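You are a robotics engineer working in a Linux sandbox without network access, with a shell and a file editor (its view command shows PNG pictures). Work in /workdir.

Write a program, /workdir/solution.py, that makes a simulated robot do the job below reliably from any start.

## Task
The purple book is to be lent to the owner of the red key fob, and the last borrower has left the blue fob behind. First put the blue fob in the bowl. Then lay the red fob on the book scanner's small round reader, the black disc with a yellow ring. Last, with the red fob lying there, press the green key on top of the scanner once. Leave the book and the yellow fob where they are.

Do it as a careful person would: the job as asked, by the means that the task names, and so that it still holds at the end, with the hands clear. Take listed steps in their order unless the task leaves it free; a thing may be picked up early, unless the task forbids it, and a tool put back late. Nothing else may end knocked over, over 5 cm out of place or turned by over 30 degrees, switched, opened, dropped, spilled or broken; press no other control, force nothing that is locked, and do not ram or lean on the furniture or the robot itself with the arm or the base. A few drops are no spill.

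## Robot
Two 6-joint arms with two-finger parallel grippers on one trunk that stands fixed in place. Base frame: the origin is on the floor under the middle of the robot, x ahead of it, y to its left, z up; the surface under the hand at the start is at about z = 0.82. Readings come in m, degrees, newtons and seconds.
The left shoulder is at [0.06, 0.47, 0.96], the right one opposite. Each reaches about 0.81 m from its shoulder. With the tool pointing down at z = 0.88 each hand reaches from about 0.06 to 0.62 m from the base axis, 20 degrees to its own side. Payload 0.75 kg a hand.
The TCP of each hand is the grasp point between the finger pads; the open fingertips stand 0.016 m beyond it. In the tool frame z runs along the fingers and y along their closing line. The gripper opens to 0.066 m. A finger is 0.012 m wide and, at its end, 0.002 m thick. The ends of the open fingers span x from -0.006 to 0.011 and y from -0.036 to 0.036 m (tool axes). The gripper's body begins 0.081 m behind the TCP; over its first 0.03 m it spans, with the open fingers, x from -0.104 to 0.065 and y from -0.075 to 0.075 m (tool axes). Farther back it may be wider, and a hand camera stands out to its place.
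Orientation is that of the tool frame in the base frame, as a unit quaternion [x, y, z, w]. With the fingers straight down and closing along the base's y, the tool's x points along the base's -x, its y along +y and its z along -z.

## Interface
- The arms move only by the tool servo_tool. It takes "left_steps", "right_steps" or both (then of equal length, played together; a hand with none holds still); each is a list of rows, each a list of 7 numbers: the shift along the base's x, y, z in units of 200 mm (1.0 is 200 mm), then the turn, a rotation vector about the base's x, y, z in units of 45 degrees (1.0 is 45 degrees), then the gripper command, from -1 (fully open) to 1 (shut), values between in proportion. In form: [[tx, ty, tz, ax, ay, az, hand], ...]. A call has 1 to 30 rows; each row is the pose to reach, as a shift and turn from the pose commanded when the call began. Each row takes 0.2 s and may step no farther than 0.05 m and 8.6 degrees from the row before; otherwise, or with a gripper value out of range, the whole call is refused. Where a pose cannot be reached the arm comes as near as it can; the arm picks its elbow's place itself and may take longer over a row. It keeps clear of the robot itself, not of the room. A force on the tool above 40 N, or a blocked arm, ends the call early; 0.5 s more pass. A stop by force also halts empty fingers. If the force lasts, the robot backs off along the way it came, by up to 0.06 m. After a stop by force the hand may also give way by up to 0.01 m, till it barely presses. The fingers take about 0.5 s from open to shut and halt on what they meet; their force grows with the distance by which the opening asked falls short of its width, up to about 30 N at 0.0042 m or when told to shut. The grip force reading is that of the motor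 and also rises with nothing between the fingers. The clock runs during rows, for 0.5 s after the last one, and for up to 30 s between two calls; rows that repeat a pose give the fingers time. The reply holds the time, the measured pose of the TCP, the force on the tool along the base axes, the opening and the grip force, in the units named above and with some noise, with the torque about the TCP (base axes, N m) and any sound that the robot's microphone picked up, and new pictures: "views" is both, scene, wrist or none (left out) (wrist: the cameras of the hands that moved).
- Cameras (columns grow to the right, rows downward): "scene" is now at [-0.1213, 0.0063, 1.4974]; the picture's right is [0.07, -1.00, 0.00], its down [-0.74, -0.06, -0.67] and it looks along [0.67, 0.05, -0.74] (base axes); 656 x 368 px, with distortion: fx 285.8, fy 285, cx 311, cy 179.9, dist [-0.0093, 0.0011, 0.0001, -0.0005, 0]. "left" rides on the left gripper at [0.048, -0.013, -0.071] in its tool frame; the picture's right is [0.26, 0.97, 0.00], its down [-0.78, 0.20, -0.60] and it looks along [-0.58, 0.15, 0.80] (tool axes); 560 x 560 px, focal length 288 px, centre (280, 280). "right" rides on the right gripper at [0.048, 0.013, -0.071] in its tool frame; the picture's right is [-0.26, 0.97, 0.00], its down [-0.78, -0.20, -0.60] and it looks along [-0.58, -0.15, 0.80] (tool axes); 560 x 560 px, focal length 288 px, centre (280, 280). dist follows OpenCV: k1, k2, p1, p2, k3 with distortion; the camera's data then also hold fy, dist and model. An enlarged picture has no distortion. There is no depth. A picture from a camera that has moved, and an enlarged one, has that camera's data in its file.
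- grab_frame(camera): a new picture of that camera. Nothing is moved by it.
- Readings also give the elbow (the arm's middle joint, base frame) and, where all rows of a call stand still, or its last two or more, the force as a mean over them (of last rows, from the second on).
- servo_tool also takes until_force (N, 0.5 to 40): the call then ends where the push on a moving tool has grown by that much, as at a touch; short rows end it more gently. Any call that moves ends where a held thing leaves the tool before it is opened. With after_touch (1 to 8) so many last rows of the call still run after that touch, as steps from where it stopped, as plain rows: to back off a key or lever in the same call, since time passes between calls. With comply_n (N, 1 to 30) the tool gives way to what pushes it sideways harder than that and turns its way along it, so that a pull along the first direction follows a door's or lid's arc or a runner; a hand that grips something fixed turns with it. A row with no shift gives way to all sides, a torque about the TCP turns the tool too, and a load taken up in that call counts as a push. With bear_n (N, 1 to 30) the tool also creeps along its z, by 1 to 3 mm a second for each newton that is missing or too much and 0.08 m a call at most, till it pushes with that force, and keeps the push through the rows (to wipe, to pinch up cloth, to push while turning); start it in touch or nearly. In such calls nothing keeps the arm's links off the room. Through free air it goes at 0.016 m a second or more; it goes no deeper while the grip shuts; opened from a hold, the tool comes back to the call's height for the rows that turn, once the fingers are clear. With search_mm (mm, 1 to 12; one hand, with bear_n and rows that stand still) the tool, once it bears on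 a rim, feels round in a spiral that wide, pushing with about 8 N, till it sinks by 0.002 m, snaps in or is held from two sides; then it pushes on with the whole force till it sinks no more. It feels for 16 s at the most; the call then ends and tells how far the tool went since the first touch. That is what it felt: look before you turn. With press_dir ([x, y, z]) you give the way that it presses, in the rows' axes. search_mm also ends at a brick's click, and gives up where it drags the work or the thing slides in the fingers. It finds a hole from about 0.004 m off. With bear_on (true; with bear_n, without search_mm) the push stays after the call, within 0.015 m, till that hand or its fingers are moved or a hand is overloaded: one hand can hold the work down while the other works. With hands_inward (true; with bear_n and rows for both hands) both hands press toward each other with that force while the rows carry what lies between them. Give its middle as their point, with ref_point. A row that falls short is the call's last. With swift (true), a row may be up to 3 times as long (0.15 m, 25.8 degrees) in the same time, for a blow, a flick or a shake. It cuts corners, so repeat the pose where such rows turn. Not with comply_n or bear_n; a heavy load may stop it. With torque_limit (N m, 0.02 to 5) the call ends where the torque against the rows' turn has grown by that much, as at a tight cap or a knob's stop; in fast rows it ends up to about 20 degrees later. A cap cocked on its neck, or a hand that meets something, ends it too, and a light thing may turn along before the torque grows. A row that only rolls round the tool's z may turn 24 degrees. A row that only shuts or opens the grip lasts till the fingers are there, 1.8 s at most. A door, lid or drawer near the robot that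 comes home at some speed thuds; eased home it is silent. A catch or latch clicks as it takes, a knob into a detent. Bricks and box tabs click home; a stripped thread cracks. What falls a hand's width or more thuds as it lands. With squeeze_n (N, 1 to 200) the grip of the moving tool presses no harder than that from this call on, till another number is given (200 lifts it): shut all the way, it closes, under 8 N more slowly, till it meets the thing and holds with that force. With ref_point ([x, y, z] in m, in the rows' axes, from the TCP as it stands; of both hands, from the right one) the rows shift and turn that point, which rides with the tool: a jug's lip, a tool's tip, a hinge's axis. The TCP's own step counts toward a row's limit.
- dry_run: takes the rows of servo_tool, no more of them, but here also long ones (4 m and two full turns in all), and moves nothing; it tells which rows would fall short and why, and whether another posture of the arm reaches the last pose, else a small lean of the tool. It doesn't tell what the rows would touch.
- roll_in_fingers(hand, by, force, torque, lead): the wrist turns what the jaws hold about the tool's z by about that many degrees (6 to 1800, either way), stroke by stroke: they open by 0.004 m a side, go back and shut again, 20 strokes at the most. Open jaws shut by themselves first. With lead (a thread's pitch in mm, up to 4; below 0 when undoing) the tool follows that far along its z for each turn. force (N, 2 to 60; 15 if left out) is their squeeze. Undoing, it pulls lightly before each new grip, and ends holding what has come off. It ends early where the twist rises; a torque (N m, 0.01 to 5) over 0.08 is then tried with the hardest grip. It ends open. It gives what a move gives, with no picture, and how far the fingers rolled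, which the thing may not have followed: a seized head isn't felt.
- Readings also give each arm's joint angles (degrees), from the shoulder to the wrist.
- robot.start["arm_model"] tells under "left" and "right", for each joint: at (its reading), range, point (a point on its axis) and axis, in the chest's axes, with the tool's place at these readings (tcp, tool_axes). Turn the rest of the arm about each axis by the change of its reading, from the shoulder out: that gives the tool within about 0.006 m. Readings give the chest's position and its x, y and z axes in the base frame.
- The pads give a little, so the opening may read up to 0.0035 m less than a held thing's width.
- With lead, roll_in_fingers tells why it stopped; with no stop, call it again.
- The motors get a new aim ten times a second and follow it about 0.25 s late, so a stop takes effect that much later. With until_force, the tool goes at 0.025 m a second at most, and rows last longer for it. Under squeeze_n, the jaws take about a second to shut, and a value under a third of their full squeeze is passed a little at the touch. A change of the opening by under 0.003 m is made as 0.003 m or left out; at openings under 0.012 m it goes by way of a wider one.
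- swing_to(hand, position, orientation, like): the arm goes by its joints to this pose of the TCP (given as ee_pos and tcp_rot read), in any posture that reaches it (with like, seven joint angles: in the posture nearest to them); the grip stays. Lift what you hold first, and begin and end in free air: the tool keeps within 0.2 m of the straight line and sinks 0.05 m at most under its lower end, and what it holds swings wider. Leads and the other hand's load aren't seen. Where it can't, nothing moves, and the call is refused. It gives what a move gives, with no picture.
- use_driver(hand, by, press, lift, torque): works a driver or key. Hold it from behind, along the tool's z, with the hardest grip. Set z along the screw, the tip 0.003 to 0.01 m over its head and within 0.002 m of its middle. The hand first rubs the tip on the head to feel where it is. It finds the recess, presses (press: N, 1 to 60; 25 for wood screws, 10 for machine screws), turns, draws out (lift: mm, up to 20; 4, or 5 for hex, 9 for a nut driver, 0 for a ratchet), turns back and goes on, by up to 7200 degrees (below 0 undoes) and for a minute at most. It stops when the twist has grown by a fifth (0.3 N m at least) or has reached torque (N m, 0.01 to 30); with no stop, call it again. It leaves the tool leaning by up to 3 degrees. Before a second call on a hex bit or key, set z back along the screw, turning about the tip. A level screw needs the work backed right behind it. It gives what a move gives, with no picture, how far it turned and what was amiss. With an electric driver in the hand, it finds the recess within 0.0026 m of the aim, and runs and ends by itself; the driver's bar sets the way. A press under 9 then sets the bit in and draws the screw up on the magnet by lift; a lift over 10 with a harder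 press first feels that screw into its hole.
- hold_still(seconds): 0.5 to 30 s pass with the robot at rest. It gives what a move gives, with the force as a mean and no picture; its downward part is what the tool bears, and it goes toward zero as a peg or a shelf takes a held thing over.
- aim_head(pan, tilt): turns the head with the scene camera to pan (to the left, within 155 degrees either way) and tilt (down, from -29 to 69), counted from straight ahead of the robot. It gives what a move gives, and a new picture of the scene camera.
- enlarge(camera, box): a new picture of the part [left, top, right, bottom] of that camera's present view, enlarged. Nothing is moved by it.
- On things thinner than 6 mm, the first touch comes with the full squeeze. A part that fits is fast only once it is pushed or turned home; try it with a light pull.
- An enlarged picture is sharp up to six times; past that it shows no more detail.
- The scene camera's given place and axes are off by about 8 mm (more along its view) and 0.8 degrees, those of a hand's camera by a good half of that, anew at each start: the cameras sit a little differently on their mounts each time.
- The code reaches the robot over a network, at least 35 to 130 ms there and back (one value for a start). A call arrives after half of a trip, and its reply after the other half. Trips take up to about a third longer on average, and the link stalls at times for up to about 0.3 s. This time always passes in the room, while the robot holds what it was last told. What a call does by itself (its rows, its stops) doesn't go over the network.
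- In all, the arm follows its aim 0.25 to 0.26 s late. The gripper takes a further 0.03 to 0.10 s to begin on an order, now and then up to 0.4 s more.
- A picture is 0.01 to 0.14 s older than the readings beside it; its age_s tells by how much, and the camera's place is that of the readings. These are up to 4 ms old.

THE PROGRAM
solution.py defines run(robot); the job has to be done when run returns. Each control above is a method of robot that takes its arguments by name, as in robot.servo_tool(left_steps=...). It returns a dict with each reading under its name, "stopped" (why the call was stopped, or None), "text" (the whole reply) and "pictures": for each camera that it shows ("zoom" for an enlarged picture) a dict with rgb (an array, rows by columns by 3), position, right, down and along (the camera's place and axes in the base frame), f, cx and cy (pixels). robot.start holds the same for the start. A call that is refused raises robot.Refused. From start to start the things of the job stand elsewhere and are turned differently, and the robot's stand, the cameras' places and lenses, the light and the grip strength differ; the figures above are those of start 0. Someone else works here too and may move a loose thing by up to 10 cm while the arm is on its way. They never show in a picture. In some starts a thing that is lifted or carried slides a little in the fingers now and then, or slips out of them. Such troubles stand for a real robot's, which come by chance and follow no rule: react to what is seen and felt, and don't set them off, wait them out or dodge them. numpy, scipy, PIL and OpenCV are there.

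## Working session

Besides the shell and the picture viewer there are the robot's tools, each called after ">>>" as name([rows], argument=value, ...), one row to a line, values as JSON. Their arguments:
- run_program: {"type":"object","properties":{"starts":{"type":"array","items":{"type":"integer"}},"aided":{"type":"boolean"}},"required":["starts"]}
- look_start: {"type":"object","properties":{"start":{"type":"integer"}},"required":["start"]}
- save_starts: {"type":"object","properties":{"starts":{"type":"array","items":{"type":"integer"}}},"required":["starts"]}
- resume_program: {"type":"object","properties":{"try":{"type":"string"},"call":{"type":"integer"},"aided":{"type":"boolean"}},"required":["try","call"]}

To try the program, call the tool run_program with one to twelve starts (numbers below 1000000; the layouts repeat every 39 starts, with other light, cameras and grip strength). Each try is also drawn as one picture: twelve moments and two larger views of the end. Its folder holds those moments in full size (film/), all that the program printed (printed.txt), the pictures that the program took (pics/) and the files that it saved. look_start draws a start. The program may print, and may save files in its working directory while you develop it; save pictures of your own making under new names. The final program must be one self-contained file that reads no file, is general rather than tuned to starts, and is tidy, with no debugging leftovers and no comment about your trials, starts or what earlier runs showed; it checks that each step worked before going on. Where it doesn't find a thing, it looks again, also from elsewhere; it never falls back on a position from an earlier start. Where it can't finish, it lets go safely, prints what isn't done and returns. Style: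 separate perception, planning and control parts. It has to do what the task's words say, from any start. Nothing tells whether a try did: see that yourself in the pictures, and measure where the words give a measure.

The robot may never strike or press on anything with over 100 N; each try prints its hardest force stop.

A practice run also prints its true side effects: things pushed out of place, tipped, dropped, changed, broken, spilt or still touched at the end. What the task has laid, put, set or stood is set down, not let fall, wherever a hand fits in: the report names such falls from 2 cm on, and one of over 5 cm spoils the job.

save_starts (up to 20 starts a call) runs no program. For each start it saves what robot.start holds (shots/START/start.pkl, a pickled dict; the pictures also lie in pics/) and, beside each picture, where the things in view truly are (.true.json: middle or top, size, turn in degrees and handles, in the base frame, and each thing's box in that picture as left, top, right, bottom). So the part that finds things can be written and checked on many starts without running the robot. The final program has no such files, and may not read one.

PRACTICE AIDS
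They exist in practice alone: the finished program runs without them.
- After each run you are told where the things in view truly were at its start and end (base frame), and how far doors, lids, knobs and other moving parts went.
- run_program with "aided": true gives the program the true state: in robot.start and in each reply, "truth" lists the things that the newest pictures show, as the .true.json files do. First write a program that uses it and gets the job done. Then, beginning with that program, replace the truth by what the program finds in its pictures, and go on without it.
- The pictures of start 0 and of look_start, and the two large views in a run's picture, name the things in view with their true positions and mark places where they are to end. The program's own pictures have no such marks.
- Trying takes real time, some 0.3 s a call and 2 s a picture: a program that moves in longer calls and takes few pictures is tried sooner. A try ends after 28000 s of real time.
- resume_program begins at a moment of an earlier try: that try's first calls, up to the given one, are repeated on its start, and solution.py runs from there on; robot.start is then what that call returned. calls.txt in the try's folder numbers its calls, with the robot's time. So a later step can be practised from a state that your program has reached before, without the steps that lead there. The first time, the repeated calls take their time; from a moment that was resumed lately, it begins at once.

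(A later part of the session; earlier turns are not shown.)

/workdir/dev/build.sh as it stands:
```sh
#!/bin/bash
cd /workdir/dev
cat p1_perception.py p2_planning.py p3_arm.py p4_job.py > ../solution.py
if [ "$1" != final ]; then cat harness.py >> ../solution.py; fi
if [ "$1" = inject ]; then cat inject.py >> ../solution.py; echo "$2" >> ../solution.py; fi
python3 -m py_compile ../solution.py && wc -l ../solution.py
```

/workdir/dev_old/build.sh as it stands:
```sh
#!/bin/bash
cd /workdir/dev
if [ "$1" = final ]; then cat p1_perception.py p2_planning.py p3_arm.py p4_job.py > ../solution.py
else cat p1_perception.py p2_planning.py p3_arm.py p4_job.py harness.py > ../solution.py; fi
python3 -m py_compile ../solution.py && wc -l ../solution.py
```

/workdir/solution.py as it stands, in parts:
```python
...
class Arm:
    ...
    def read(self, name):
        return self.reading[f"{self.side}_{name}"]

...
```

```bash
cd /workdir; python3 dev/summ.py runs/018* | cut -c1-230; for s in 47 53 64; do echo == $s; grep "sight red\|  map" runs/018_start$s/trace.txt | sed 's/.*red fob/red/' | cut -c1-70 | head -12; done; echo; grep -A200 ">> travel right \[ 0.5" runs/018_start59/trace.txt | cut -c1-175 | head -120
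```

```text
018_start41 o:-1.3/12N/5 h:+2.9/10N/6 o:-0.2/12N/4 h:+0.6/11N/5 K:-1.2/13N/4 | R [-1.6, -2.9, -0.5] 0.5 L [0.5, 0.6, 8.2] -0.5 | q3 38.0 F 35 {'rea': 0.61, 'blu': 0.89, 'bow': 0.69, 'red': 0.85, 'gre': 0.88}
018_start44 o:-2.0/10N/5 h:+2.2/11N/7 o:-0.8/14N/5 h:+1.0/8N/4 K:-2.8/14N/3 | R [4.2, -2.0, 3.7] 0.8 L [-2.6, -0.4, 5.5] -0.4 | q3 36.0 F 34 {'rea': 0.51, 'blu': 0.85, 'bow': 0.72, 'red': 0.86, 'gre': 0.86}
018_start47 o:-2.7/9N/6 h:+2.8/9N/7 o:+0.5/17N/4 h:+2.3/8N/8 K:-1.3/12N/3 | R [-5.1, -1.2, 4.8] 0.5 L [-1.7, 3.0, -2.1] 0.0 | q3 36.0 F 36 {'rea': 0.44, 'blu': 0.9, 'bow': 0.68, 'red': 0.81, 'gre': 0.94}
018_start49 o:+2.9/13N/3 h:+4.1/15N/6 o:-0.3/12N/4 h:+3.2/9N/4 K:-4.1/4N/5 | R [-4.3, 0.1, 5.1] 0.6 L [-12.8, 1.6, 8.3] -2.0 | q3 40.0 F 31 {'rea': 0.56, 'blu': 0.89, 'bow': 0.71, 'red': 0.9, 'gre': 0.9}
018_start51 o:-3.1/10N/6 h:+5.1/13N/5 o:-2.4/13N/5 h:+0.2/8N/4 K:-2.0/5N/3 | R [-7.6, -4.4, -2.4] 0.4 L [-1.1, 0.1, 4.7] -0.1 | q3 37.0 F 28 {'rea': 0.57, 'blu': 0.88, 'bow': 0.67, 'red': 0.86, 'gre': 0.85}
018_start52 o:-4.4/12N/7 h:+3.9/11N/7 o:-0.8/11N/4 h:+2.2/10N/4 K:-2.4/15N/5 | R [2.9, -3.1, -3.5] -0.1 L [-3.7, 2.6, 3.3] -0.1 | q3 39.0 F 32 {'rea': 0.62, 'bow': 0.46, 'blu': 0.99, 'red': 0.81, 'gre': 0.83}
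018_start53 o:-1.4/14N/5 h:+2.9/10N/6 o:+0.1/11N/5 h:+0.7/12N/7 K:-1.0/11N/3 | R [-8.0, 0.7, -0.6] 0.6 L [3.6, 0.2, -10.2] -0.6 | q3 38.0 F 29 {'rea': 0.72, 'blu': 0.93, 'bow': 0.74, 'red': 0.9, 'gre': 0.82}
018_start58 o:-1.2/14N/5 h:+2.8/8N/5 o:-0.9/13N/5 h:+0.2/10N/5 K:-2.9/12N/2 | R [-11.2, -2.6, 11.3] 0.3 L [-1.1, 0.9, -2.0] -0.5 | q3 44.0 F 28 {'rea': 0.54, 'blu': 0.92, 'bow': 0.61, 'red': 0.86, 'gre': 0.88}
018_start59 o:+0.0/10N/4 h:+8.1/13N/5 o:-2.1/14N/5 h:+0.9/14N/10 K:-1.7/13N/3 | R [1.8, 2.2, -0.3] 1.0 L [-6.8, -1.1, 5.7] -0.5 | q3 36.0 F 37 {'rea': 0.46, 'blu': 0.94, 'bow': 0.75, 'red': 0.86, 'gre': 0.92}
018_start62 o:-1.5/8N/5 h:+3.5/10N/6 o:-1.2/9N/5 h:+0.4/8N/5 K:-2.2/13N/3 | R [-4.1, -4.1, 0.3] 0.1 L [2.6, 3.9, 0.2] -0.3 | q3 41.0 F 32 {'rea': 0.49, 'blu': 0.97, 'bow': 0.68, 'red': 0.79, 'gre': 0.79}
018_start63 o:-1.7/10N/5 h:+3.1/10N/6 o:-1.5/11N/5 h:+0.7/7N/4 K:-0.7/15N/3 | R [-2.3, -3.7, -1.9] 0.1 L [3.6, -2.9, -4.8] -0.5 | q3 38.0 F 34 {'rea': 0.53, 'blu': 0.96, 'bow': 0.68, 'red': 0.86, 'gre': 0.92}
018_start64 o:-0.7/11N/5 h:+2.4/12N/7 o:-2.0/14N/5 h:-0.6/14N/6 K:-2.3/6N/4 | R [-3.9, -2.6, 8.9] 0.0 L [-3.7, 5.4, 1.1] -0.5 | q3 37.0 F 34 {'rea': 0.6, 'blu': 0.92, 'bow': 0.69, 'red': 0.9, 'gre': 0.88}
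== 47
red [ 0.4177 -0.0333  0.829 ] 78 1.00; yellow fob [ 0.4389 -0.2957  0.
red: [ 0.4127 -0.0348  0.8297] yaw 70 sup 0.96
red: [ 0.4088 -0.0346  0.8243] yaw 71 sup 1.00
red: [ 0.4085 -0.0331  0.8239] yaw 70 sup 1.00
red: None
red [ 0.3734 -0.104   0.829 ] 78 1.00; yellow fob [ 0.4387 -0.2959  0.
red: [ 0.3624 -0.1017  0.8238] yaw 69 sup 0.93
red: [ 0.3635 -0.1022  0.8251] yaw 71 sup 1.00
red: [ 0.364  -0.1007  0.8248] yaw 70 sup 0.96
red: [ 0.364  -0.1004  0.8247] yaw 70 sup 0.97
red: [ 0.5462 -0.0118  0.8658] yaw -166 sup 0.82
red: [ 0.5402 -0.0123  0.8572] yaw -166 sup 0.81
== 53
red [ 0.3513 -0.0652  0.829 ] 139 1.00; yellow fob [ 0.3409 -0.289   0
red: [ 0.3444 -0.0716  0.8277] yaw 145 sup 0.96
red: None
red [ 0.3878 -0.014   0.829 ] 144 1.00; yellow fob [ 0.3409 -0.2889  0
red: [ 0.3792 -0.0215  0.8266] yaw 146 sup 1.00
red: [ 0.3796 -0.0201  0.8277] yaw 149 sup 0.99
red: [ 0.3791 -0.0189  0.8274] yaw 150 sup 0.94
red: [ 0.3791 -0.0185  0.8275] yaw 150 sup 0.92
red: [ 0.4414 -0.0146  0.8724] yaw 176 sup 0.92
red: [ 0.4406 -0.0124  0.8563] yaw 176 sup 0.90
red: [ 0.4417 -0.0122  0.8538] yaw 176 sup 0.90
red: [ 0.4434 -0.0092  0.8447] yaw 178 sup 0.99
== 64
red [ 0.3149 -0.0567  0.829 ] 68 1.00; yellow fob [ 0.3295 -0.3092  0.
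red: [ 0.3121 -0.0374  0.8316] yaw 62 sup 0.92
red: [ 0.3129 -0.0378  0.8311] yaw 63 sup 0.93
red: None
red [0.2965 0.0236 0.829 ] 72 1.00; yellow fob [ 0.3296 -0.3093  0.829
red: [0.2952 0.0406 0.832 ] yaw 66 sup 1.00
red: [0.2959 0.0405 0.8322] yaw 66 sup 0.99
red: [0.297  0.0405 0.8317] yaw 66 sup 0.97
red: [0.2976 0.0403 0.8312] yaw 66 sup 0.94
red: [ 0.4415 -0.0318  0.8682] yaw 73 sup 0.94
red: [ 0.4378 -0.0116  0.8608] yaw 72 sup 0.90
red: [ 0.4386 -0.0101  0.8579] yaw 72 sup 0.92

>> travel right [ 0.5061 -0.1384  0.918 ]
   26 r 47.7 tip [ 0.5098 -0.1387  0.9239] q [  44   31   71  -23   64 -118] dq [ 0.1  2.5 -1.8  0.8  3.1 -1.1] F [16.4, 17.1, 0.8] w 0.033 5.1
 look 27 right tip [ 0.5098 -0.1388  0.9239] mount [1.8 2.2 0.3] 0.9
   sight bowl: [ 0.5106 -0.1389  0.8857] yaw 153 sup 0.75
>> move [ 0.5081 -0.1385  0.8492] 0.003
   28 r 50.3 tip [ 0.5055 -0.1395  0.853 ] q [  44   35   79  -25   53 -113] dq [ 0.  -0.5 -0.5  0.9  2.4 -1.2] F [3.5, 4.7, 6.2] w 0.033 5.7
   29 r 51.3 tip [ 0.5081 -0.1389  0.8486] q [  44   37   77  -25   54 -113] dq [ 0.  -0.3 -0.1  1.   2.4 -1.2] F [-16.2, -15.4, -0.1] w 0.033 5.9
>> move [ 0.5081 -0.1385  0.8342]
   30 r 52.3 tip [ 0.51   -0.1381  0.8372] q [  44   38   78  -26   52 -112] dq [-0.  -0.3 -1.2  0.8  3.1 -0.9] F [3.9, 5.3, 7.0] w 0.033 5.7
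>> touch_down 0.8242140177385054
   31 r 53.4 tip [ 0.5096 -0.1387  0.8333] q [  44   38   78  -26   52 -112] dq [-0.1 -0.3 -1.   0.9  2.8 -1. ] F [1.1, 1.3, 6.1] w 0.033 5.4
   32 r 54.4 tip [ 0.5101 -0.1385  0.8328] q [  44   38   78  -26   51 -111] dq [-0.1 -0.5 -1.   0.8  2.8 -0.9] F [3.7, 3.4, 7.8] w 0.0327 4.9
   33 r 55.4 tip [ 0.5107 -0.1383  0.8324] q [  44   38   78  -26   51 -111] dq [-0.  -0.7 -1.1  0.8  3.  -1. ] F [1.0, 1.6, 10.5] w 0.0327 4.5
   34 r 56.5 tip [ 0.5117 -0.1381  0.8323] q [  44   38   78  -27   51 -111] dq [-0.1 -0.9 -1.1  0.7  2.9 -1. ] F [5.1, 6.4, 12.7] w 0.0327 5.6
   35 r 57.5 tip [ 0.5118 -0.1382  0.8324] q [  44   38   78  -27   51 -111] dq [-0.1 -0.5 -0.8  0.3  2.2 -0.5] F [3.2, 2.4, 7.7] w 0.0327 4.6
>> release 0.9307140177385055
   36 r 58.9 tip [ 0.5109 -0.1388  0.8307] q [  44   38   78  -26   51 -112] dq [-0.2 -0.4 -0.8  1.   2.3 -1.3] F [-1.2, -0.9, 4.9] w 0.0426 0.0
   37 r 60.7 tip [ 0.5109 -0.1383  0.9231] q [  44   32   70  -22   64 -119] dq [-0.2  2.3 -0.6  0.5  2.6 -0.7] F [3.4, 4.1, -5.8] w 0.0426 0.0
   38 r 62.4 tip [ 0.511  -0.1378  0.9242] q [  44   32   70  -22   64 -119] dq [-0.2  2.1 -0.5  0.6  2.4 -0.8] F [2.0, -0.3, -7.6] w 0.0657 0.0
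 look 39 right tip [ 0.511  -0.1377  0.9247] mount [2.  1.9 0.5] 1.0
   sight bowl: [ 0.5038 -0.1308  0.8867] yaw 163 sup 0.79
   sight blue fob: [ 0.5076 -0.1262  0.8287] yaw 161 sup 1.00
>> lay_red_on_reader
   plan Approach(heading=10, lean=20, opening=0.041600000000000005, cost=np.float64(0.05490356680802108), forward=-0.0025, lift=0.0, slant=(0.0, 0.0, 0.0))
>> pick_up 20 red fob
   plan Approach(heading=np.float64(278.90617875069285), lean=20, opening=np.float64(0.05160000000000001), cost=np.float64(0.27628864353168636), forward=-0.0025, lift=0.0, sla
>> travel right [ 0.3166 -0.0644  0.91  ]
   40 r 67.9 tip [ 0.3197 -0.0638  0.9115] q [ 62  39  59 -11  97 -36] dq [-0.7 -0.5  0.6  1.1  0.9 -0.9] F [-11.1, -24.7, -4.6] w 0.0657 0.1
 look 41 right tip [ 0.3197 -0.0637  0.9116] mount [2.4 2.5 1. ] 1.1
   sight red fob: [ 0.3175 -0.0654  0.827 ] yaw 95 sup 1.00
   plan Approach(heading=np.float64(275.1179982919343), lean=20, opening=np.float64(0.05160000000000001), cost=np.float64(0.010000493139891091), forward=-0.0025, lift=0.0, sla
>> move [ 0.3173 -0.0629  0.8765] 0.003
   42 r 70.9 tip [ 0.3167 -0.0638  0.8774] q [ 62  42  60 -11  95 -32] dq [-0.6 -1.   0.6  1.   0.7 -0.8] F [2.4, 5.8, 6.2] w 0.054 0.0
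 look 43 right tip [ 0.3163 -0.0638  0.8751] mount [2.4 2.5 1. ] 1.1
   sight red fob: [ 0.3178 -0.0682  0.826 ] yaw 94 sup 0.99
>> move [ 0.3175 -0.0657  0.8455] 0.003
   44 r 73.1 tip [ 0.3172 -0.066   0.8445] q [ 62  44  63 -11  90 -31] dq [-0.3 -0.8  0.5  1.   0.9 -0.8] F [-0.3, 1.5, 4.4] w 0.051 0.0
 look 45 right tip [ 0.3172 -0.0661  0.8443] mount [2.4 2.5 1. ] 1.1
   sight red fob: [ 0.3182 -0.0703  0.8252] yaw 94 sup 0.92
>> move [ 0.318  -0.0678  0.8337] 0.003
   46 r 75.0 tip [ 0.3185 -0.0673  0.8344] q [ 62  44  65 -11  88 -31] dq [-0.4 -1.   0.6  1.2  0.6 -1. ] F [2.2, 6.4, 6.8] w 0.051 0.1
 look 47 right tip [ 0.3185 -0.0679  0.8339] mount [2.4 2.5 1. ] 1.1
   sight red fob: [ 0.3183 -0.0707  0.8254] yaw 94 sup 0.90
>> move [ 0.3181 -0.0682  0.8239]
   48 r 76.9 tip [ 0.318  -0.0683  0.8237] q [ 62  45  66 -11  87 -31] dq [-0.4 -1.3  1.1  1.2  0.2 -0.7] F [2.5, 6.9, 5.8] w 0.051 0.1
>> touch_down 0.8198684277613214
   49 r 78.0 tip [ 0.3176 -0.069   0.821 ] q [ 62  45  66 -11  86 -31] dq [-0.4 -1.3  1.2  1.2  0.2 -0.7] F [1.6, 2.8, 5.9] w 0.051 0.0
   50 r 79.0 tip [ 0.3179 -0.0691  0.8184] q [ 62  45  66 -11  86 -31] dq [-0.4 -1.3  1.2  1.2  0.2 -0.7] F [1.5, 3.8, 4.8] w 0.051 0.0
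   51 r 80.0 tip [ 0.3179 -0.0688  0.8179] q [ 62  45  66 -11  86 -30] dq [-0.4 -1.5  1.2  1.1  0.3 -0.6] F [0.6, 3.4, 9.5] w 0.051 0.2
   52 r 81.1 tip [ 0.3181 -0.0688  0.8178] q [ 62  45  66 -11  86 -30] dq [-0.4 -1.7  1.1  1.1  0.6 -0.7] F [2.3, 6.7, 13.7] w 0.0513 0.0
   53 r 82.1 tip [ 0.318  -0.0688  0.8179] q [ 62  45  66 -11  86 -30] dq [-0.4 -1.3  1.3  1.   0.  -0.6] F [-0.8, -0.3, 6.5] w 0.0513 0.3
>> grip 0.0316
   54 r 85.0 tip [ 0.3153 -0.0697  0.8176] q [ 62  45  66 -10  86 -31] dq [-0.3 -1.2  1.3  1.4  0.5 -0.9] F [-9.7, -16.4, 4.1] w 0.033 6.2
   55 r 86.0 tip [ 0.3153 -0.0697  0.8176] q [ 62  45  66 -10  86 -31] dq [-0.3 -1.2  1.3  1.4  0.5 -0.9] F [-9.4, -15.9, 3.5] w 0.033 6.8
>> move [ 0.3153 -0.0697  0.8526]
   56 r 87.2 tip [ 0.3157 -0.071   0.8477] q [ 62  43  64 -11  91 -32] dq [-0.6  1.4  1.3  1.2  0.3 -0.4] F [0.4, -2.0, -8.2] w 0.033 6.2
   plan Approach(heading=10, lean=20, opening=0.043000000000000003, cost=np.float64(0.3472008976227269), forward=-0.0025, lift=0.0, slant=(0.0, 0.0, 0.0))
>> travel right [ 0.4293 -0.0016  0.875 ]
   57 r 91.7 tip [ 0.4259 -0.0006  0.8791] q [  57   44   55  -16   68 -128] dq [ 0.2  0.2 -0.5  0.5  3.1 -0.2] F [-14.3, -21.5, -0.7] w 0.033 6.6
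>> move [ 0.4293 -0.0016  0.861 ] 0.003
   58 r 92.7 tip [0.4298 0.0002 0.8631] q [  57   45   58  -16   64 -128] dq [ 0.2  0.3 -1.8  0.2  3.3 -0.9] F [3.4, 6.7, 6.1] w 0.033 6.2
 look 59 right tip [0.4298 0.0001 0.8626] mount [2.4 2.5 1. ] 1.1
   sight red fob: [ 0.4344 -0.0001  0.8711] yaw -169 sup 0.90
   sight reader: [ 0.4336 -0.0045  0.8443] yaw -153 sup 0.46
>> move [ 0.429  -0.0043  0.8593] 0.003
   60 r 94.7 tip [ 0.4296 -0.0059  0.852 ] q [  57   45   60  -17   63 -127] dq [ 0.2  2.7 -1.6  0.3  3.1 -0.6] F [15.5, 25.2, -1.1] w 0.033 6.3
   61 r 95.8 tip [ 0.4292 -0.0048  0.8579] q [  57   44   60  -16   63 -128] dq [ 0.2  2.9 -1.1  0.   2.9 -0.3] F [-0.5, -1.9, -8.7] w 0.033 6.9
 look 62 right tip [ 0.4295 -0.0046  0.8591] mount [2.4 2.5 1. ] 1.1
   sight red fob: [ 0.4339 -0.0051  0.8674] yaw -171 sup 0.90
   sight reader: [ 0.4341 -0.0065  0.8348] yaw 65 sup 0.61
>> move [ 0.4298 -0.0061  0.8458] 0.003
   63 r 97.7 tip [ 0.4284 -0.0068  0.8464] q [  57   44   62  -17   61 -127] dq [ 0.2  0.6 -0.9  0.1  2.7 -0.2] F [4.2, 5.9, 2.0] w 0.033 6.0
 look 64 right tip [ 0.4284 -0.007   0.8463] mount [2.4 2.5 1. ] 1.1
   sight red fob: [ 0.4333 -0.0072  0.8549] yaw -170 sup 0.90
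   sight reader: [ 0.4348 -0.0075  0.8351] yaw 89 sup 0.65
>> move [ 0.43   -0.0073  0.8411]
   65 r 99.7 tip [ 0.4291 -0.006   0.8474] q [  56   44   62  -16   60 -128] dq [ 0.2 -0.  -0.2  0.1  3.  -0.3] F [-14.1, -20.5, 0.2] w 0.033 6.6
>> touch_down 0.8351053096843625
   66 r 100.7 tip [ 0.4297 -0.0049  0.8466] q [  56   44   62  -16   60 -128] dq [ 0.2  0.  -0.7  0.4  3.1 -0.6] F [-8.3, -9.4, 2.9] w 0.033 6.8
   67 r 101.7 tip [ 0.4304 -0.0042  0.8446] q [  56   45   62  -16   60 -128] dq [ 0.1  0.1 -0.9  0.5  3.2 -0.7] F [-6.0, -8.4, 3.8] w 0.033 7.0
   68 r 102.8 tip [ 0.4304 -0.0039  0.8429] q [  56   45   62  -16   60 -128] dq [ 0.1  0.1 -1.   0.6  3.2 -0.7] F [-4.4, -5.4, 3.6] w 0.033 5.8
   69 r 103.8 tip [ 0.4306 -0.0039  0.8397] q [  56   45   62  -16   60 -128] dq [ 0.1  0.2 -1.2  0.6  3.4 -0.8] F [-5.9, -7.8, 3.1] w 0.033 6.7
   70 r 104.8 tip [ 0.4316 -0.0026  0.8398] q [  56   45   62  -16   59 -127] dq [ 0.1 -0.  -1.1  0.6  3.  -0.8] F [3.4, 7.1, 6.3] w 0.033 6.9
   71 r 105.9 tip [ 0.4318 -0.0021  0.8385] q [  56   45   62  -16   59 -127] dq [ 0.1 -0.  -1.3  0.5  3.2 -0.7] F [3.5, 5.3, 5.8] w 0.033 6.1
   72 r 106.9 tip [ 0.4323 -0.0022  0.8362] q [  56   45   62  -16   58 -127] dq [ 0.1  0.  -1.4  0.5  3.2 -0.6] F [4.7, 8.8, 10.2] w 0.033 7.0
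   73 r 107.9 tip [ 0.4326 -0.0019  0.8361] q [  56   45   62  -16   58 -127] dq [ 0.1 -0.3 -1.3  0.4  3.2 -0.7] F [6.2, 11.2, 11.2] w 0.033 6.3
   74 r 109.0 tip [ 0.4328 -0.0017  0.836 ] q [  56   45   62  -17   58 -127] dq [ 0.1 -0.4 -1.4  0.4  3.4 -0.8] F [5.6, 10.6, 14.5] w 0.0327 5.9
   75 r 110.0 tip [ 0.4328 -0.0017  0.8361] q [  56   45   62  -17   58 -127] dq [ 0.1 -0.1 -1.2  0.3  2.8 -0.6] F [-2.6, -3.2, 6.8] w 0.033 6.2
>> release 0.8951053096843624
   76 r 111.6 tip [ 0.4336 -0.0032  0.8363] q [  56   45   62  -16   58 -127] dq [ 0.  -0.1 -1.2  0.3  3.  -0.9] F [5.4, 10.0, 10.8] w 0.0417 0.1
   77 r 113.3 tip [ 0.4343 -0.0026  0.888 ] q [  56   43   56  -15   67 -130] dq [ 0.   2.7 -0.6  0.   2.6 -0. ] F [-2.3, -3.7, -8.9] w 0.0429 0.0
   78 r 114.9 tip [ 0.4343 -0.0014  0.8913] q [  56   43   56  -15   67 -130] dq [-0.   2.6 -1.1  0.3  2.9 -0.5] F [1.8, 0.6, -6.8] w 0.066 0.0
 look 79 right tip [ 0.4344 -0.0013  0.8918] mount [ 1.8  2.2 -0.3] 1.0
   sight reader: [ 0.4323 -0.0036  0.8369] yaw 145 sup 1.00
   sight red fob: [0.4328 0.004  0.8429] yaw -163 sup 0.86
>> press_key
   80 r 118.2 tip [0.4371 0.0001 0.9968] q [  56   43   36  -14   85 -135] dq [-0.1  1.7 -3.2 -0.1  3.8 -0.4] F [-19.2, -28.9, -12.7] w 0.066 0.2
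>> travel right [ 0.32 -0.42  1.1 ]
   81 r 122.6 tip [ 0.3162 -0.4232  1.1   ] q [  23  -28  109  -16   86 -128] dq [-0.1  1.7 -2.4  0.   2.7 -0.7] F [9.9, 6.5, 6.9] w 0.066 0.0
   plan Approach(heading=0, lean=20, opening=0.0, cost=np.float64(0.015523209863440949), forward=-0.002, lift=0.0, slant=(0.0, 0.0, 0.0))
>> travel left [0.5237 0.166  1.03  ]
   82 l 126.5 tip [0.5246 0.1642 1.0208] q [  38   31   52  -12   83 -142] dq [-0.1  1.1 -2.  -0.3  2.9 -0.2] F [-17.1, 13.8, -7.6] w 0.066 0.1
 look 83 left tip [0.5245 0.164  1.0208] mount [-6.7 -1.   5.5] -0.5
   sight green key: [0.5328 0.1635 0.9387] yaw -165 sup 1.00
>> move [0.5308 0.1635 0.9887] 0.003
   84 l 129.4 tip [0.5297 0.1636 0.9844] q [  38   31   59  -12   75 -141] dq [ 0.1  3.2 -2.6  0.1  3.4 -0.5] F [20.3, -17.8, 5.7] w 0.066 0.0
 look 85 left tip [0.5296 0.1637 0.9844] mount [-7.  -1.2  5.6] -0.5
   sight green key: [0.5324 0.1623 0.9381] yaw -167 sup 0.92
>> move [0.5304 0.1623 0.9631] 0.003
   86 l 132.0 tip [0.5302 0.1636 0.9621] q [  38   31   64  -13   70 -140] dq [ 0.1  3.  -2.1  0.2  3.1 -0.6] F [19.8, -16.2, 3.1] w 0.066 0.0
 look 87 left tip [0.5302 0.1637 0.9622] mount [-6.9 -1.1  5.8] -0.6
   sight green key: [0.5327 0.1615 0.9378] yaw -167 sup 0.92
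>> move [0.5307 0.1615 0.9538] 0.003
   88 l 134.6 tip [0.5304 0.162  0.9577] q [  38   30   65  -13   69 -139] dq [-0.1  0.8 -1.8  0.1  2.9 -0.5] F [5.4, -3.3, 5.6] w 0.066 0.2
 look 89 left tip [0.5303 0.162  0.9574] mount [-6.8 -1.1  5.7] -0.5
   sight green key: [0.5329 0.1613 0.9374] yaw -169 sup 0.92
   90 l 141.5 tip [0.5297 0.162  0.9545] q [  38   31   65  -13   68 -139] dq [-0.1  0.8 -1.2  0.1  2.5 -0.3] F [0.5, -0.2, 1.2] w 0.0 22.1
>> move [0.5309 0.1613 0.9494] 0.002
   91 l 142.5 tip [0.5295 0.1618 0.9509] q [  38   31   65  -13   69 -139] dq [-0.   0.5 -1.   0.   2.7 -0.3] F [-4.7, 5.6, 2.4] w 0.0 22.0
>> move [0.5309 0.1613 0.9404]
```

```bash
cd /workdir; dev/build.sh final; awk 'length>120{print FILENAME": "FNR": "length}' solution.py; python3 -m pyflakes solution.py 2>&1 | head; python3 - <<'EOF'
import ast,re
src=open('/workdir/solution.py').read();t=ast.parse(src)
names=set()
for n in ast.walk(t):
    if isinstance(n,(ast.FunctionDef,ast.ClassDef)): names.add(n.name)
    if isinstance(n,ast.Name) and isinstance(n.ctx,ast.Store) and n.id.isupper(): names.add(n.id)
print([n for n in names if len(re.findall(r'\b'+n+r'\b',src))<2])
EOF
grep -n "open(\|print(\|truth\|start [0-9]\|trial" solution.py; sed -n '/^class Arm/,/^# ---.*the job/p' solution.py | sed -n 95,175p
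```

```text
1155 ../solution.py
python3.13: No module named pyflakes
['run']
924:                print(f"Setback: {setback}")
933:                print(f"Setback: {setback}")
1155:        print(f"Not done: {words}.")
            raise Setback(f"the {self.side} hand cannot reach {np.round(tip, 2)}")
        joints[5] += 360 * round((self.joints[5] - joints[5]) / 360) * (abs(joints[5]) > JOINT_HIGH[5])
        return joints

    def move(self, tip, rotation, tolerance=None):
        """Take the fingertips straight to a place; correct till they are over it within a tolerance."""
        goal = self.posture(tip, rotation)
        self.follow(straight_path(self.side, self.joints, goal))
        for _ in range(3):
            if tolerance is None or np.linalg.norm((self.tip - tip) * [1, 1, 0.5]) < tolerance:
                break
            self.follow([goal])

    def rise(self, height):
        self.follow(straight_path(self.side, self.joints, raised(self.side, self.joints, height)))

    def step_down(self, depth):
        tcp, rotation = forward_kinematics(self.side, self.command)
        self.send([self.posture(tcp + rotation @ TIP - depth * UP, rotation)] * 2)

    def touch_down(self, level):
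        """Feel the way down to a surface that is expected at a level, and rest lightly on it."""
        heights = [self.tip[2]]
        while heights[-1] > level - 0.007 and len(heights) < 16:
            self.step_down(self.STEP)
            heights.append(self.tip[2])
            stalled = len(heights) > 2 and heights[-3] - heights[-1] < 0.7 * self.STEP
            firm = 7 if heights[-1] < level + 0.004 else 11
            if self.push > (firm if stalled else 15):
                self.step_down(-2 * self.STEP)
                break

    def ease_off(self):
        """Lift the fingertips by a hair: draw the shoulder back bit by bit till its friction gives."""
        height = self.tip[2] + 0.0012
        for step in [0.6, 0.3, 0.3] + [0.12] * 20:
            self.send([self.command - [0, step, 0, 0, 0, 0]] * 2)
            if self.tip[2] > height:
                break

    def press(self, level, clicks):
        """Push down in one steady stroke on a key at a level, till one more click has been heard."""
        for _ in range(24):
            self.step_down(0.003)
            if self.clicks > clicks:
                self.step_down(0.003)
                break
            if self.tip[2] < level - 0.010 or self.push > 28:
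                break

    def set_fingers(self, opening):
        if opening != self.opening:
            self.opening, self.holding = opening, False
            self.send([self.command] * 4, squeeze_n=self.SQUEEZE)

    def grip(self, width):
        """Shut the fingers on a fob of a width. If they catch on the ground, try a little higher."""
        opening = self.opening
        for _ in range(3):
            self.set_fingers(0)
            self.send([self.command] * 2)
            reached = self.read("width")
            if self.NARROWEST < reached < width + 0.004:
                self.holding = True
                return
            self.set_fingers(opening)
            if reached <= self.NARROWEST:
                break
            self.ease_off()
        raise Setback("the fingers did not get hold of the fob")

    def look(self):
        """A picture from the hand's camera, at its calibrated place."""
        self.send([self.command], views="wrist")
        picture = self.reading["pictures"][self.side]
        if self.opening == FULL_OPENING:
            view = View(picture)
            self.brightest = np.maximum(self.brightest, view.rgb.max(axis=2))
            self.camera_shift, self.camera_roll = camera_mount_error(
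                view, self.tcp, self.rotation, self.read("width"), self.brightest)
        return View(picture, self.rotation @ self.camera_shift, self.camera_roll)
```

>>> run_program(starts=[26,27,28,29,30,31,32,33,34,35,36,37])

```text
start 26: the program ran to its end; ended at 147 s after 97 calls; force stops 0; side effects: none; picture: runs/019_start26/film.png
truly, at the start (base frame, m): library fob middle [0.44, -0.01, 0.839], turned -90.0 degrees; cereal bowl middle [0.496, -0.133, 0.854], turned 15.0 degrees; library fob middle [0.311, -0.086, 0.824], turned -140.0 degrees; book scanner fob reader top [0.44, -0.01, 0.835], turned -90.0 degrees; book scanner lend key middle [0.533, 0.16, 0.936], slid to -0.0 (shut 0.0, open 0.004); book scanner return key middle [0.533, 0.1, 0.936], slid to -0.0 (shut 0.0, open 0.004); library fob middle [0.33, -0.29, 0.824], turned -50.0 degrees; book middle [0.498, 0.285, 0.851], turned 90.0 degrees
truly, at the end (base frame, m): library fob middle [0.489, -0.121, 0.832], turned -104.0 degrees; cereal bowl middle [0.49, -0.129, 0.854], turned 11.0 degrees; library fob middle [0.44, -0.006, 0.839], turned -89.0 degrees; book scanner fob reader top [0.44, -0.01, 0.835], turned -90.0 degrees; book scanner lend key middle [0.533, 0.16, 0.936], slid to -0.0 (shut 0.0, open 0.004); library fob middle [0.33, -0.29, 0.824], turned -50.0 degrees; book middle [0.498, 0.285, 0.851], turned 90.0 degrees; book scanner return key middle [0.533, 0.1, 0.936], slid to -0.0 (shut 0.0, open 0.004); book middle [0.4, 0.75, 0.835], turned -89.0 degrees
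truly, parts that move: book scanner lend key slides from 0 (shut) to 4 (open) mm: -0 at the start, -0 to 4 on the way, -0 at the end; book scanner return key slides from 0 (shut) to 4 (open) mm: -0 at the start, -0 to -0 on the way, -0 at the end

start 27: the program ran to its end; ended at 194 s after 128 calls; force stops 0; side effects: none; picture: runs/019_start27/film.png
truly, at the start (base frame, m): library fob middle [0.449, 0.034, 0.839], turned 179.0 degrees; cereal bowl middle [0.482, -0.091, 0.854], turned 101.0 degrees; library fob middle [0.336, 0.0, 0.824], turned -102.0 degrees; book scanner fob reader top [0.44, 0.04, 0.835], turned -90.0 degrees; book scanner lend key middle [0.533, 0.21, 0.936], slid to -0.0 (shut 0.0, open 0.004); book scanner return key middle [0.533, 0.15, 0.936], slid to -0.0 (shut 0.0, open 0.004); library fob middle [0.33, -0.24, 0.824], turned -50.0 degrees; book middle [0.498, 0.335, 0.851], turned 90.0 degrees
truly, at the end (base frame, m): library fob middle [0.48, -0.084, 0.832], turned 162.0 degrees; cereal bowl middle [0.479, -0.094, 0.854], turned 103.0 degrees; library fob middle [0.44, 0.044, 0.839], turned -52.0 degrees; book scanner fob reader top [0.44, 0.04, 0.835], turned -90.0 degrees; book scanner lend key middle [0.533, 0.21, 0.936], slid to -0.0 (shut 0.0, open 0.004); library fob middle [0.33, -0.24, 0.824], turned -50.0 degrees; book middle [0.498, 0.335, 0.851], turned 90.0 degrees; book scanner return key middle [0.533, 0.15, 0.936], slid to -0.0 (shut 0.0, open 0.004)
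truly, parts that move: book scanner lend key slides from 0 (shut) to 4 (open) mm: -0 at the start, -0 to 4 on the way, -0 at the end; book scanner return key slides from 0 (shut) to 4 (open) mm: -0 at the start, -0 to -0 on the way, -0 at the end

start 28: the program ran to its end; ended at 167 s after 109 calls; force stops 0; side effects: none; picture: runs/019_start28/film.png
truly, at the start (base frame, m): library fob middle [0.49, -0.06, 0.839], turned -90.0 degrees; cereal bowl middle [0.551, -0.179, 0.854], turned 84.0 degrees; library fob middle [0.387, -0.109, 0.824], turned 4.0 degrees; book scanner fob reader top [0.49, -0.06, 0.835], turned -90.0 degrees; book scanner lend key middle [0.583, 0.11, 0.936], slid to -0.0 (shut 0.0, open 0.004); library fob middle [0.38, -0.34, 0.824], turned -50.0 degrees; book scanner return key middle [0.583, 0.05, 0.936], slid to -0.0 (shut 0.0, open 0.004); book middle [0.548, 0.235, 0.851], turned 90.0 degrees
truly, at the end (base frame, m): library fob middle [0.544, -0.18, 0.832], turned -102.0 degrees; cereal bowl middle [0.546, -0.18, 0.854], turned 86.0 degrees; library fob middle [0.491, -0.056, 0.839], turned 90.0 degrees; book scanner fob reader top [0.49, -0.06, 0.835], turned -90.0 degrees; book scanner lend key middle [0.583, 0.11, 0.936], slid to -0.0 (shut 0.0, open 0.004); library fob middle [0.38, -0.34, 0.824], turned -50.0 degrees; book middle [0.548, 0.235, 0.851], turned 90.0 degrees; book middle [0.45, 0.7, 0.835], turned -89.0 degrees
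truly, parts that move: book scanner lend key slides from 0 (shut) to 4 (open) mm: -0 at the start, -0 to 4 on the way, -0 at the end; book scanner return key slides from 0 (shut) to 4 (open) mm: -0 at the start, -0 to -0 on the way, -0 at the end

start 29: the program ran to its end; ended at 151 s after 98 calls; force stops 0; side effects: none; picture: runs/019_start29/film.png
truly, at the start (base frame, m): library fob middle [0.44, -0.06, 0.839], turned -90.0 degrees; cereal bowl middle [0.532, -0.198, 0.854], turned -150.0 degrees; library fob middle [0.327, -0.124, 0.824], turned -75.0 degrees; book scanner fob reader top [0.44, -0.06, 0.835], turned -90.0 degrees; book scanner lend key middle [0.533, 0.11, 0.936], slid to -0.0 (shut 0.0, open 0.004); book scanner return key middle [0.533, 0.05, 0.936], slid to -0.0 (shut 0.0, open 0.004); library fob middle [0.33, -0.34, 0.824], turned -50.0 degrees; book middle [0.498, 0.235, 0.851], turned 90.0 degrees
truly, at the end (base frame, m): library fob middle [0.535, -0.199, 0.832], turned -112.0 degrees; cereal bowl middle [0.532, -0.198, 0.854], turned -150.0 degrees; library fob middle [0.442, -0.058, 0.839], turned -93.0 degrees; book scanner fob reader top [0.44, -0.06, 0.835], turned -90.0 degrees; book scanner lend key middle [0.533, 0.11, 0.936], slid to -0.0 (shut 0.0, open 0.004); library fob middle [0.33, -0.34, 0.824], turned -50.0 degrees; book middle [0.498, 0.235, 0.851], turned 90.0 degrees; book middle [0.4, 0.7, 0.835], turned -89.0 degrees
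truly, parts that move: book scanner lend key slides from 0 (shut) to 4 (open) mm: -0 at the start, -0 to 3.6 on the way, -0 at the end; book scanner return key slides from 0 (shut) to 4 (open) mm: -0 at the start, -0 to -0 on the way, -0 at the end

start 30: the program ran to its end; ended at 144 s after 99 calls; force stops 0; side effects: none; picture: runs/019_start30/film.png
truly, at the start (base frame, m): library fob middle [0.45, -0.104, 0.839], turned 88.0 degrees; cereal bowl middle [0.622, -0.245, 0.854], turned -123.0 degrees; library fob middle [0.344, -0.157, 0.824], turned 121.0 degrees; book scanner fob reader top [0.44, -0.11, 0.835], turned -90.0 degrees; book scanner lend key middle [0.533, 0.06, 0.936], slid to -0.0 (shut 0.0, open 0.004); book scanner return key middle [0.533, 0.0, 0.936], slid to -0.0 (shut 0.0, open 0.004); book middle [0.498, 0.185, 0.851], turned 90.0 degrees; library fob middle [0.33, -0.39, 0.824], turned -50.0 degrees
truly, at the end (base frame, m): library fob middle [0.622, -0.236, 0.832], turned 78.0 degrees; cereal bowl middle [0.618, -0.239, 0.854], turned -124.0 degrees; library fob middle [0.443, -0.107, 0.839], turned 112.0 degrees; book scanner fob reader top [0.44, -0.11, 0.835], turned -90.0 degrees; book scanner lend key middle [0.533, 0.06, 0.936], slid to -0.0 (shut 0.0, open 0.004); library fob middle [0.33, -0.39, 0.824], turned -50.0 degrees; book middle [0.4, 0.65, 0.835], turned -89.0 degrees; book middle [0.498, 0.185, 0.851], turned 90.0 degrees
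truly, parts that move: book scanner lend key slides from 0 (shut) to 4 (open) mm: -0 at the start, -0 to 4 on the way, -0 at the end; book scanner return key slides from 0 (shut) to 4 (open) mm: -0 at the start, -0 to -0 on the way, -0 at the end

start 31: the program ran to its end; ended at 153 s after 99 calls; force stops 0; side effects: none; picture: runs/019_start31/film.png
truly, at the start (base frame, m): library fob middle [0.44, -0.01, 0.839], turned -90.0 degrees; cereal bowl middle [0.612, -0.15, 0.854], turned 12.0 degrees; library fob middle [0.335, -0.067, 0.824], turned 23.0 degrees; book scanner fob reader top [0.44, -0.01, 0.835], turned -90.0 degrees; book scanner lend key middle [0.533, 0.16, 0.936], slid to -0.0 (shut 0.0, open 0.004); book scanner return key middle [0.533, 0.1, 0.936], slid to -0.0 (shut 0.0, open 0.004); library fob middle [0.33, -0.29, 0.824], turned -50.0 degrees; book middle [0.498, 0.285, 0.851], turned 90.0 degrees
truly, at the end (base frame, m): library fob middle [0.614, -0.156, 0.832], turned -75.0 degrees; cereal bowl middle [0.609, -0.156, 0.854], turned 13.0 degrees; library fob middle [0.439, -0.013, 0.839], turned 96.0 degrees; book scanner fob reader top [0.44, -0.01, 0.835], turned -90.0 degrees; book scanner lend key middle [0.533, 0.16, 0.936], slid to -0.0 (shut 0.0, open 0.004); library fob middle [0.33, -0.29, 0.824], turned -50.0 degrees; book middle [0.498, 0.285, 0.851], turned 90.0 degrees; book scanner return key middle [0.533, 0.1, 0.936], slid to -0.0 (shut 0.0, open 0.004)
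truly, parts that move: book scanner lend key slides from 0 (shut) to 4 (open) mm: -0 at the start, -0 to 3.6 on the way, -0 at the end; book scanner return key slides from 0 (shut) to 4 (open) mm: -0 at the start, -0 to -0 on the way, -0 at the end

start 32: the program ran to its end; ended at 165 s after 103 calls; force stops 0; side effects: none; picture: runs/019_start32/film.png
truly, at the start (base frame, m): library fob middle [0.484, -0.013, 0.839], turned -79.0 degrees; cereal bowl middle [0.558, -0.137, 0.854], turned -90.0 degrees; library fob middle [0.395, -0.068, 0.824], turned -26.0 degrees; book scanner fob reader top [0.49, -0.01, 0.835], turned -90.0 degrees; book scanner lend key middle [0.583, 0.16, 0.936], slid to -0.0 (shut 0.0, open 0.004); book scanner return key middle [0.583, 0.1, 0.936], slid to -0.0 (shut 0.0, open 0.004); library fob middle [0.38, -0.29, 0.824], turned -50.0 degrees
truly, at the end (base frame, m): library fob middle [0.556, -0.143, 0.832], turned -89.0 degrees; cereal bowl middle [0.553, -0.141, 0.854], turned -88.0 degrees; library fob middle [0.487, -0.01, 0.839], turned -27.0 degrees; book scanner fob reader top [0.49, -0.01, 0.835], turned -90.0 degrees; book scanner lend key middle [0.583, 0.16, 0.936], slid to -0.0 (shut 0.0, open 0.004); library fob middle [0.38, -0.29, 0.824], turned -50.0 degrees; book middle [0.548, 0.285, 0.851], turned 90.0 degrees
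truly, parts that move: book scanner lend key slides from 0 (shut) to 4 (open) mm: -0 at the start, -0 to 3.5 on the way, -0 at the end; book scanner return key slides from 0 (shut) to 4 (open) mm: -0 at the start, -0 to -0 on the way, -0 at the end

start 33: the program ran to its end; ended at 149 s after 94 calls; force stops 0; side effects: none; picture: runs/019_start33/film.png
truly, at the start (base frame, m): library fob middle [0.444, -0.067, 0.839], turned -107.0 degrees; cereal bowl middle [0.512, -0.197, 0.854], turned 102.0 degrees; library fob middle [0.331, -0.091, 0.824], turned 33.0 degrees; book scanner fob reader top [0.44, -0.06, 0.835], turned -90.0 degrees; book scanner lend key middle [0.533, 0.11, 0.936], slid to -0.0 (shut 0.0, open 0.004); book scanner return key middle [0.533, 0.05, 0.936], slid to -0.0 (shut 0.0, open 0.004); book middle [0.498, 0.235, 0.851], turned 90.0 degrees; library fob middle [0.33, -0.34, 0.824], turned -50.0 degrees
truly, at the end (base frame, m): library fob middle [0.512, -0.201, 0.832], turned -126.0 degrees; cereal bowl middle [0.511, -0.199, 0.854], turned 102.0 degrees; library fob middle [0.437, -0.063, 0.839], turned 63.0 degrees; book scanner fob reader top [0.44, -0.06, 0.835], turned -90.0 degrees; book scanner lend key middle [0.533, 0.11, 0.936], slid to -0.0 (shut 0.0, open 0.004); library fob middle [0.33, -0.34, 0.824], turned -50.0 degrees; book middle [0.498, 0.235, 0.851], turned 90.0 degrees; book middle [0.4, 0.7, 0.835], turned -89.0 degrees
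truly, parts that move: book scanner lend key slides from 0 (shut) to 4 (open) mm: -0 at the start, -0 to 3.5 on the way, -0 at the end; book scanner return key slides from 0 (shut) to 4 (open) mm: -0 at the start, -0 to -0 on the way, -0 at the end

start 34: the program ran to its end; ended at 158 s after 103 calls; force stops 0; side effects: none; picture: runs/019_start34/film.png
truly, at the start (base frame, m): library fob middle [0.49, -0.01, 0.839], turned -90.0 degrees; cereal bowl middle [0.647, -0.138, 0.854], turned 106.0 degrees; library fob middle [0.381, -0.057, 0.824], turned 139.0 degrees; book scanner fob reader top [0.49, -0.01, 0.835], turned -90.0 degrees; book scanner lend key middle [0.583, 0.16, 0.936], slid to -0.0 (shut 0.0, open 0.004); book scanner return key middle [0.583, 0.1, 0.936], slid to -0.0 (shut 0.0, open 0.004); library fob middle [0.38, -0.29, 0.824], turned -50.0 degrees
truly, at the end (base frame, m): library fob middle [0.652, -0.134, 0.832], turned -82.0 degrees; cereal bowl middle [0.64, -0.138, 0.854], turned 103.0 degrees; library fob middle [0.488, -0.009, 0.839], turned 130.0 degrees; book scanner fob reader top [0.49, -0.01, 0.835], turned -90.0 degrees; book scanner lend key middle [0.583, 0.16, 0.936], slid to -0.0 (shut 0.0, open 0.004); library fob middle [0.38, -0.29, 0.824], turned -50.0 degrees; book middle [0.548, 0.285, 0.851], turned 90.0 degrees
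truly, parts that move: book scanner lend key slides from 0 (shut) to 4 (open) mm: -0 at the start, -0 to 4 on the way, -0 at the end; book scanner return key slides from 0 (shut) to 4 (open) mm: -0 at the start, -0 to -0 on the way, -0 at the end

start 35: the program ran to its end; ended at 150 s after 99 calls; force stops 0; side effects: none; picture: runs/019_start35/film.png
truly, at the start (base frame, m): library fob middle [0.49, -0.01, 0.839], turned -90.0 degrees; cereal bowl middle [0.564, -0.127, 0.854], turned 88.0 degrees; library fob middle [0.373, -0.079, 0.824], turned 133.0 degrees; book scanner fob reader top [0.49, -0.01, 0.835], turned -90.0 degrees; book scanner lend key middle [0.583, 0.16, 0.936], slid to -0.0 (shut 0.0, open 0.004); book scanner return key middle [0.583, 0.1, 0.936], slid to -0.0 (shut 0.0, open 0.004); library fob middle [0.38, -0.29, 0.824], turned -50.0 degrees
truly, at the end (base frame, m): library fob middle [0.572, -0.131, 0.832], turned -103.0 degrees; cereal bowl middle [0.56, -0.13, 0.854], turned 90.0 degrees; library fob middle [0.492, -0.009, 0.839], turned 124.0 degrees; book scanner fob reader top [0.49, -0.01, 0.835], turned -90.0 degrees; book scanner lend key middle [0.583, 0.16, 0.936], slid to -0.0 (shut 0.0, open 0.004); library fob middle [0.38, -0.29, 0.824], turned -50.0 degrees; book middle [0.548, 0.285, 0.851], turned 90.0 degrees
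truly, parts that move: book scanner lend key slides from 0 (shut) to 4 (open) mm: -0 at the start, -0 to 4 on the way, -0 at the end; book scanner return key slides from 0 (shut) to 4 (open) mm: -0 at the start, -0 to -0 on the way, -0 at the end

start 36: the program ran to its end; ended at 171 s after 102 calls; force stops 0; side effects: none; picture: runs/019_start36/film.png
truly, at the start (base frame, m): library fob middle [0.449, -0.02, 0.839], turned 1.0 degrees; cereal bowl middle [0.478, -0.131, 0.854], turned -180.0 degrees; library fob middle [0.31, -0.054, 0.824], turned 104.0 degrees; book scanner fob reader top [0.44, -0.01, 0.835], turned -90.0 degrees; book scanner lend key middle [0.533, 0.16, 0.936], slid to -0.0 (shut 0.0, open 0.004); book scanner return key middle [0.533, 0.1, 0.936], slid to -0.0 (shut 0.0, open 0.004); library fob middle [0.33, -0.29, 0.824], turned -50.0 degrees; book middle [0.498, 0.285, 0.851], turned 90.0 degrees
truly, at the end (base frame, m): library fob middle [0.474, -0.132, 0.832], turned -8.0 degrees; cereal bowl middle [0.478, -0.133, 0.854], turned -178.0 degrees; library fob middle [0.44, -0.01, 0.839], turned 4.0 degrees; book scanner fob reader top [0.44, -0.01, 0.835], turned -90.0 degrees; book scanner lend key middle [0.533, 0.16, 0.936], slid to -0.0 (shut 0.0, open 0.004); library fob middle [0.33, -0.29, 0.824], turned -50.0 degrees; book middle [0.498, 0.285, 0.851], turned 90.0 degrees; book scanner return key middle [0.533, 0.1, 0.936], slid to -0.0 (shut 0.0, open 0.004); book middle [0.4, 0.75, 0.835], turned -89.0 degrees
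truly, parts that move: book scanner lend key slides from 0 (shut) to 4 (open) mm: -0 at the start, -0 to 4 on the way, -0 at the end; book scanner return key slides from 0 (shut) to 4 (open) mm: -0 at the start, -0 to -0 on the way, -0 at the end

start 37: the program ran to its end; ended at 158 s after 101 calls; force stops 0; side effects: none; picture: runs/019_start37/film.png
truly, at the start (base frame, m): library fob middle [0.442, -0.116, 0.839], turned 167.0 degrees; cereal bowl middle [0.575, -0.229, 0.854], turned 164.0 degrees; library fob middle [0.316, -0.185, 0.824], turned 12.0 degrees; book scanner fob reader top [0.44, -0.11, 0.835], turned -90.0 degrees; book scanner lend key middle [0.533, 0.06, 0.936], slid to -0.0 (shut 0.0, open 0.004); book scanner return key middle [0.533, 0.0, 0.936], slid to -0.0 (shut 0.0, open 0.004); book middle [0.4, 0.65, 0.835], turned -89.0 degrees; library fob middle [0.33, -0.39, 0.824], turned -50.0 degrees
truly, at the end (base frame, m): library fob middle [0.578, -0.233, 0.832], turned 159.0 degrees; cereal bowl middle [0.576, -0.232, 0.854], turned 166.0 degrees; library fob middle [0.441, -0.113, 0.839], turned 19.0 degrees; book scanner fob reader top [0.44, -0.11, 0.835], turned -90.0 degrees; book scanner lend key middle [0.533, 0.06, 0.936], slid to -0.0 (shut 0.0, open 0.004); library fob middle [0.33, -0.39, 0.824], turned -50.0 degrees; book middle [0.4, 0.65, 0.835], turned -89.0 degrees; book middle [0.498, 0.185, 0.851], turned 90.0 degrees
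truly, parts that move: book scanner lend key slides from 0 (shut) to 4 (open) mm: -0 at the start, -0 to 4 on the way, -0 at the end; book scanner return key slides from 0 (shut) to 4 (open) mm: -0 at the start, -0 to -0 on the way, -0 at the end
```

```bash
cd /workdir; ls runs/019_start27 runs/019_start27/film; ls runs/019_start27/pics | tr '\n' ' '; cat runs/019_start*/printed.txt; python3 - <<'EOF'
import cv2,glob,numpy as np
ims=[]
for d in sorted(glob.glob('/workdir/runs/019_start*')):
    f=sorted(glob.glob(d+'/pics/*zoom*.png'))[-1]
    p=cv2.imread(f);h,w=p.shape[:2]
    p=p[int(h*.05):int(h*.95),int(w*.08):int(w*.85)]
    p=cv2.resize(p,(600,400),interpolation=cv2.INTER_AREA);cv2.putText(p,d[-7:],(5,20),0,.7,(255,0,255),2);ims.append(p)
cv2.imwrite('/tmp/ends.png',np.vstack([np.hstack(ims[i:i+3]) for i in range(0,12,3)]))
EOF
```

```text
runs/019_start27:
calls.txt
film
film.png
pics
printed.txt
solution.py

runs/019_start27/film:
00_0s.png
01_16s.png
02_29s.png
03_46s.png
04_66s.png
05_84s.png
06_96s.png
07_118s.png
08_141s.png
09_165s.png
10_181s.png
11_194s.png
000_left.json 000_left.png 000_right.json 000_right.png 000_scene.json 000_scene.png 009_scene.json 009_scene.png 010_zoom.json 010_zoom.png 014_right.json 014_right.png 017_right.json 017_right.png 020_right.json 020_right.png 023_right.json 023_right.png 029_right.json 029_right.png 031_right.json 031_right.png 067_right.json 067_right.png 080_right.json 080_right.png 086_right.json 086_right.png 088_right.json 088_right.png 090_right.json 090_right.png 093_right.json 093_right.png 106_right.json 106_right.png 109_right.json 109_right.png 111_right.json 111_right.png 126_right.json 126_right.png 131_left.json 131_left.png 134_left.json 134_left.png 136_left.json 136_left.png 138_left.json 138_left.png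 142_scene.json 142_scene.png 143_zoom.json 143_zoom.png 153_scene.json 153_scene.png 154_zoom.json 154_zoom.png 
```

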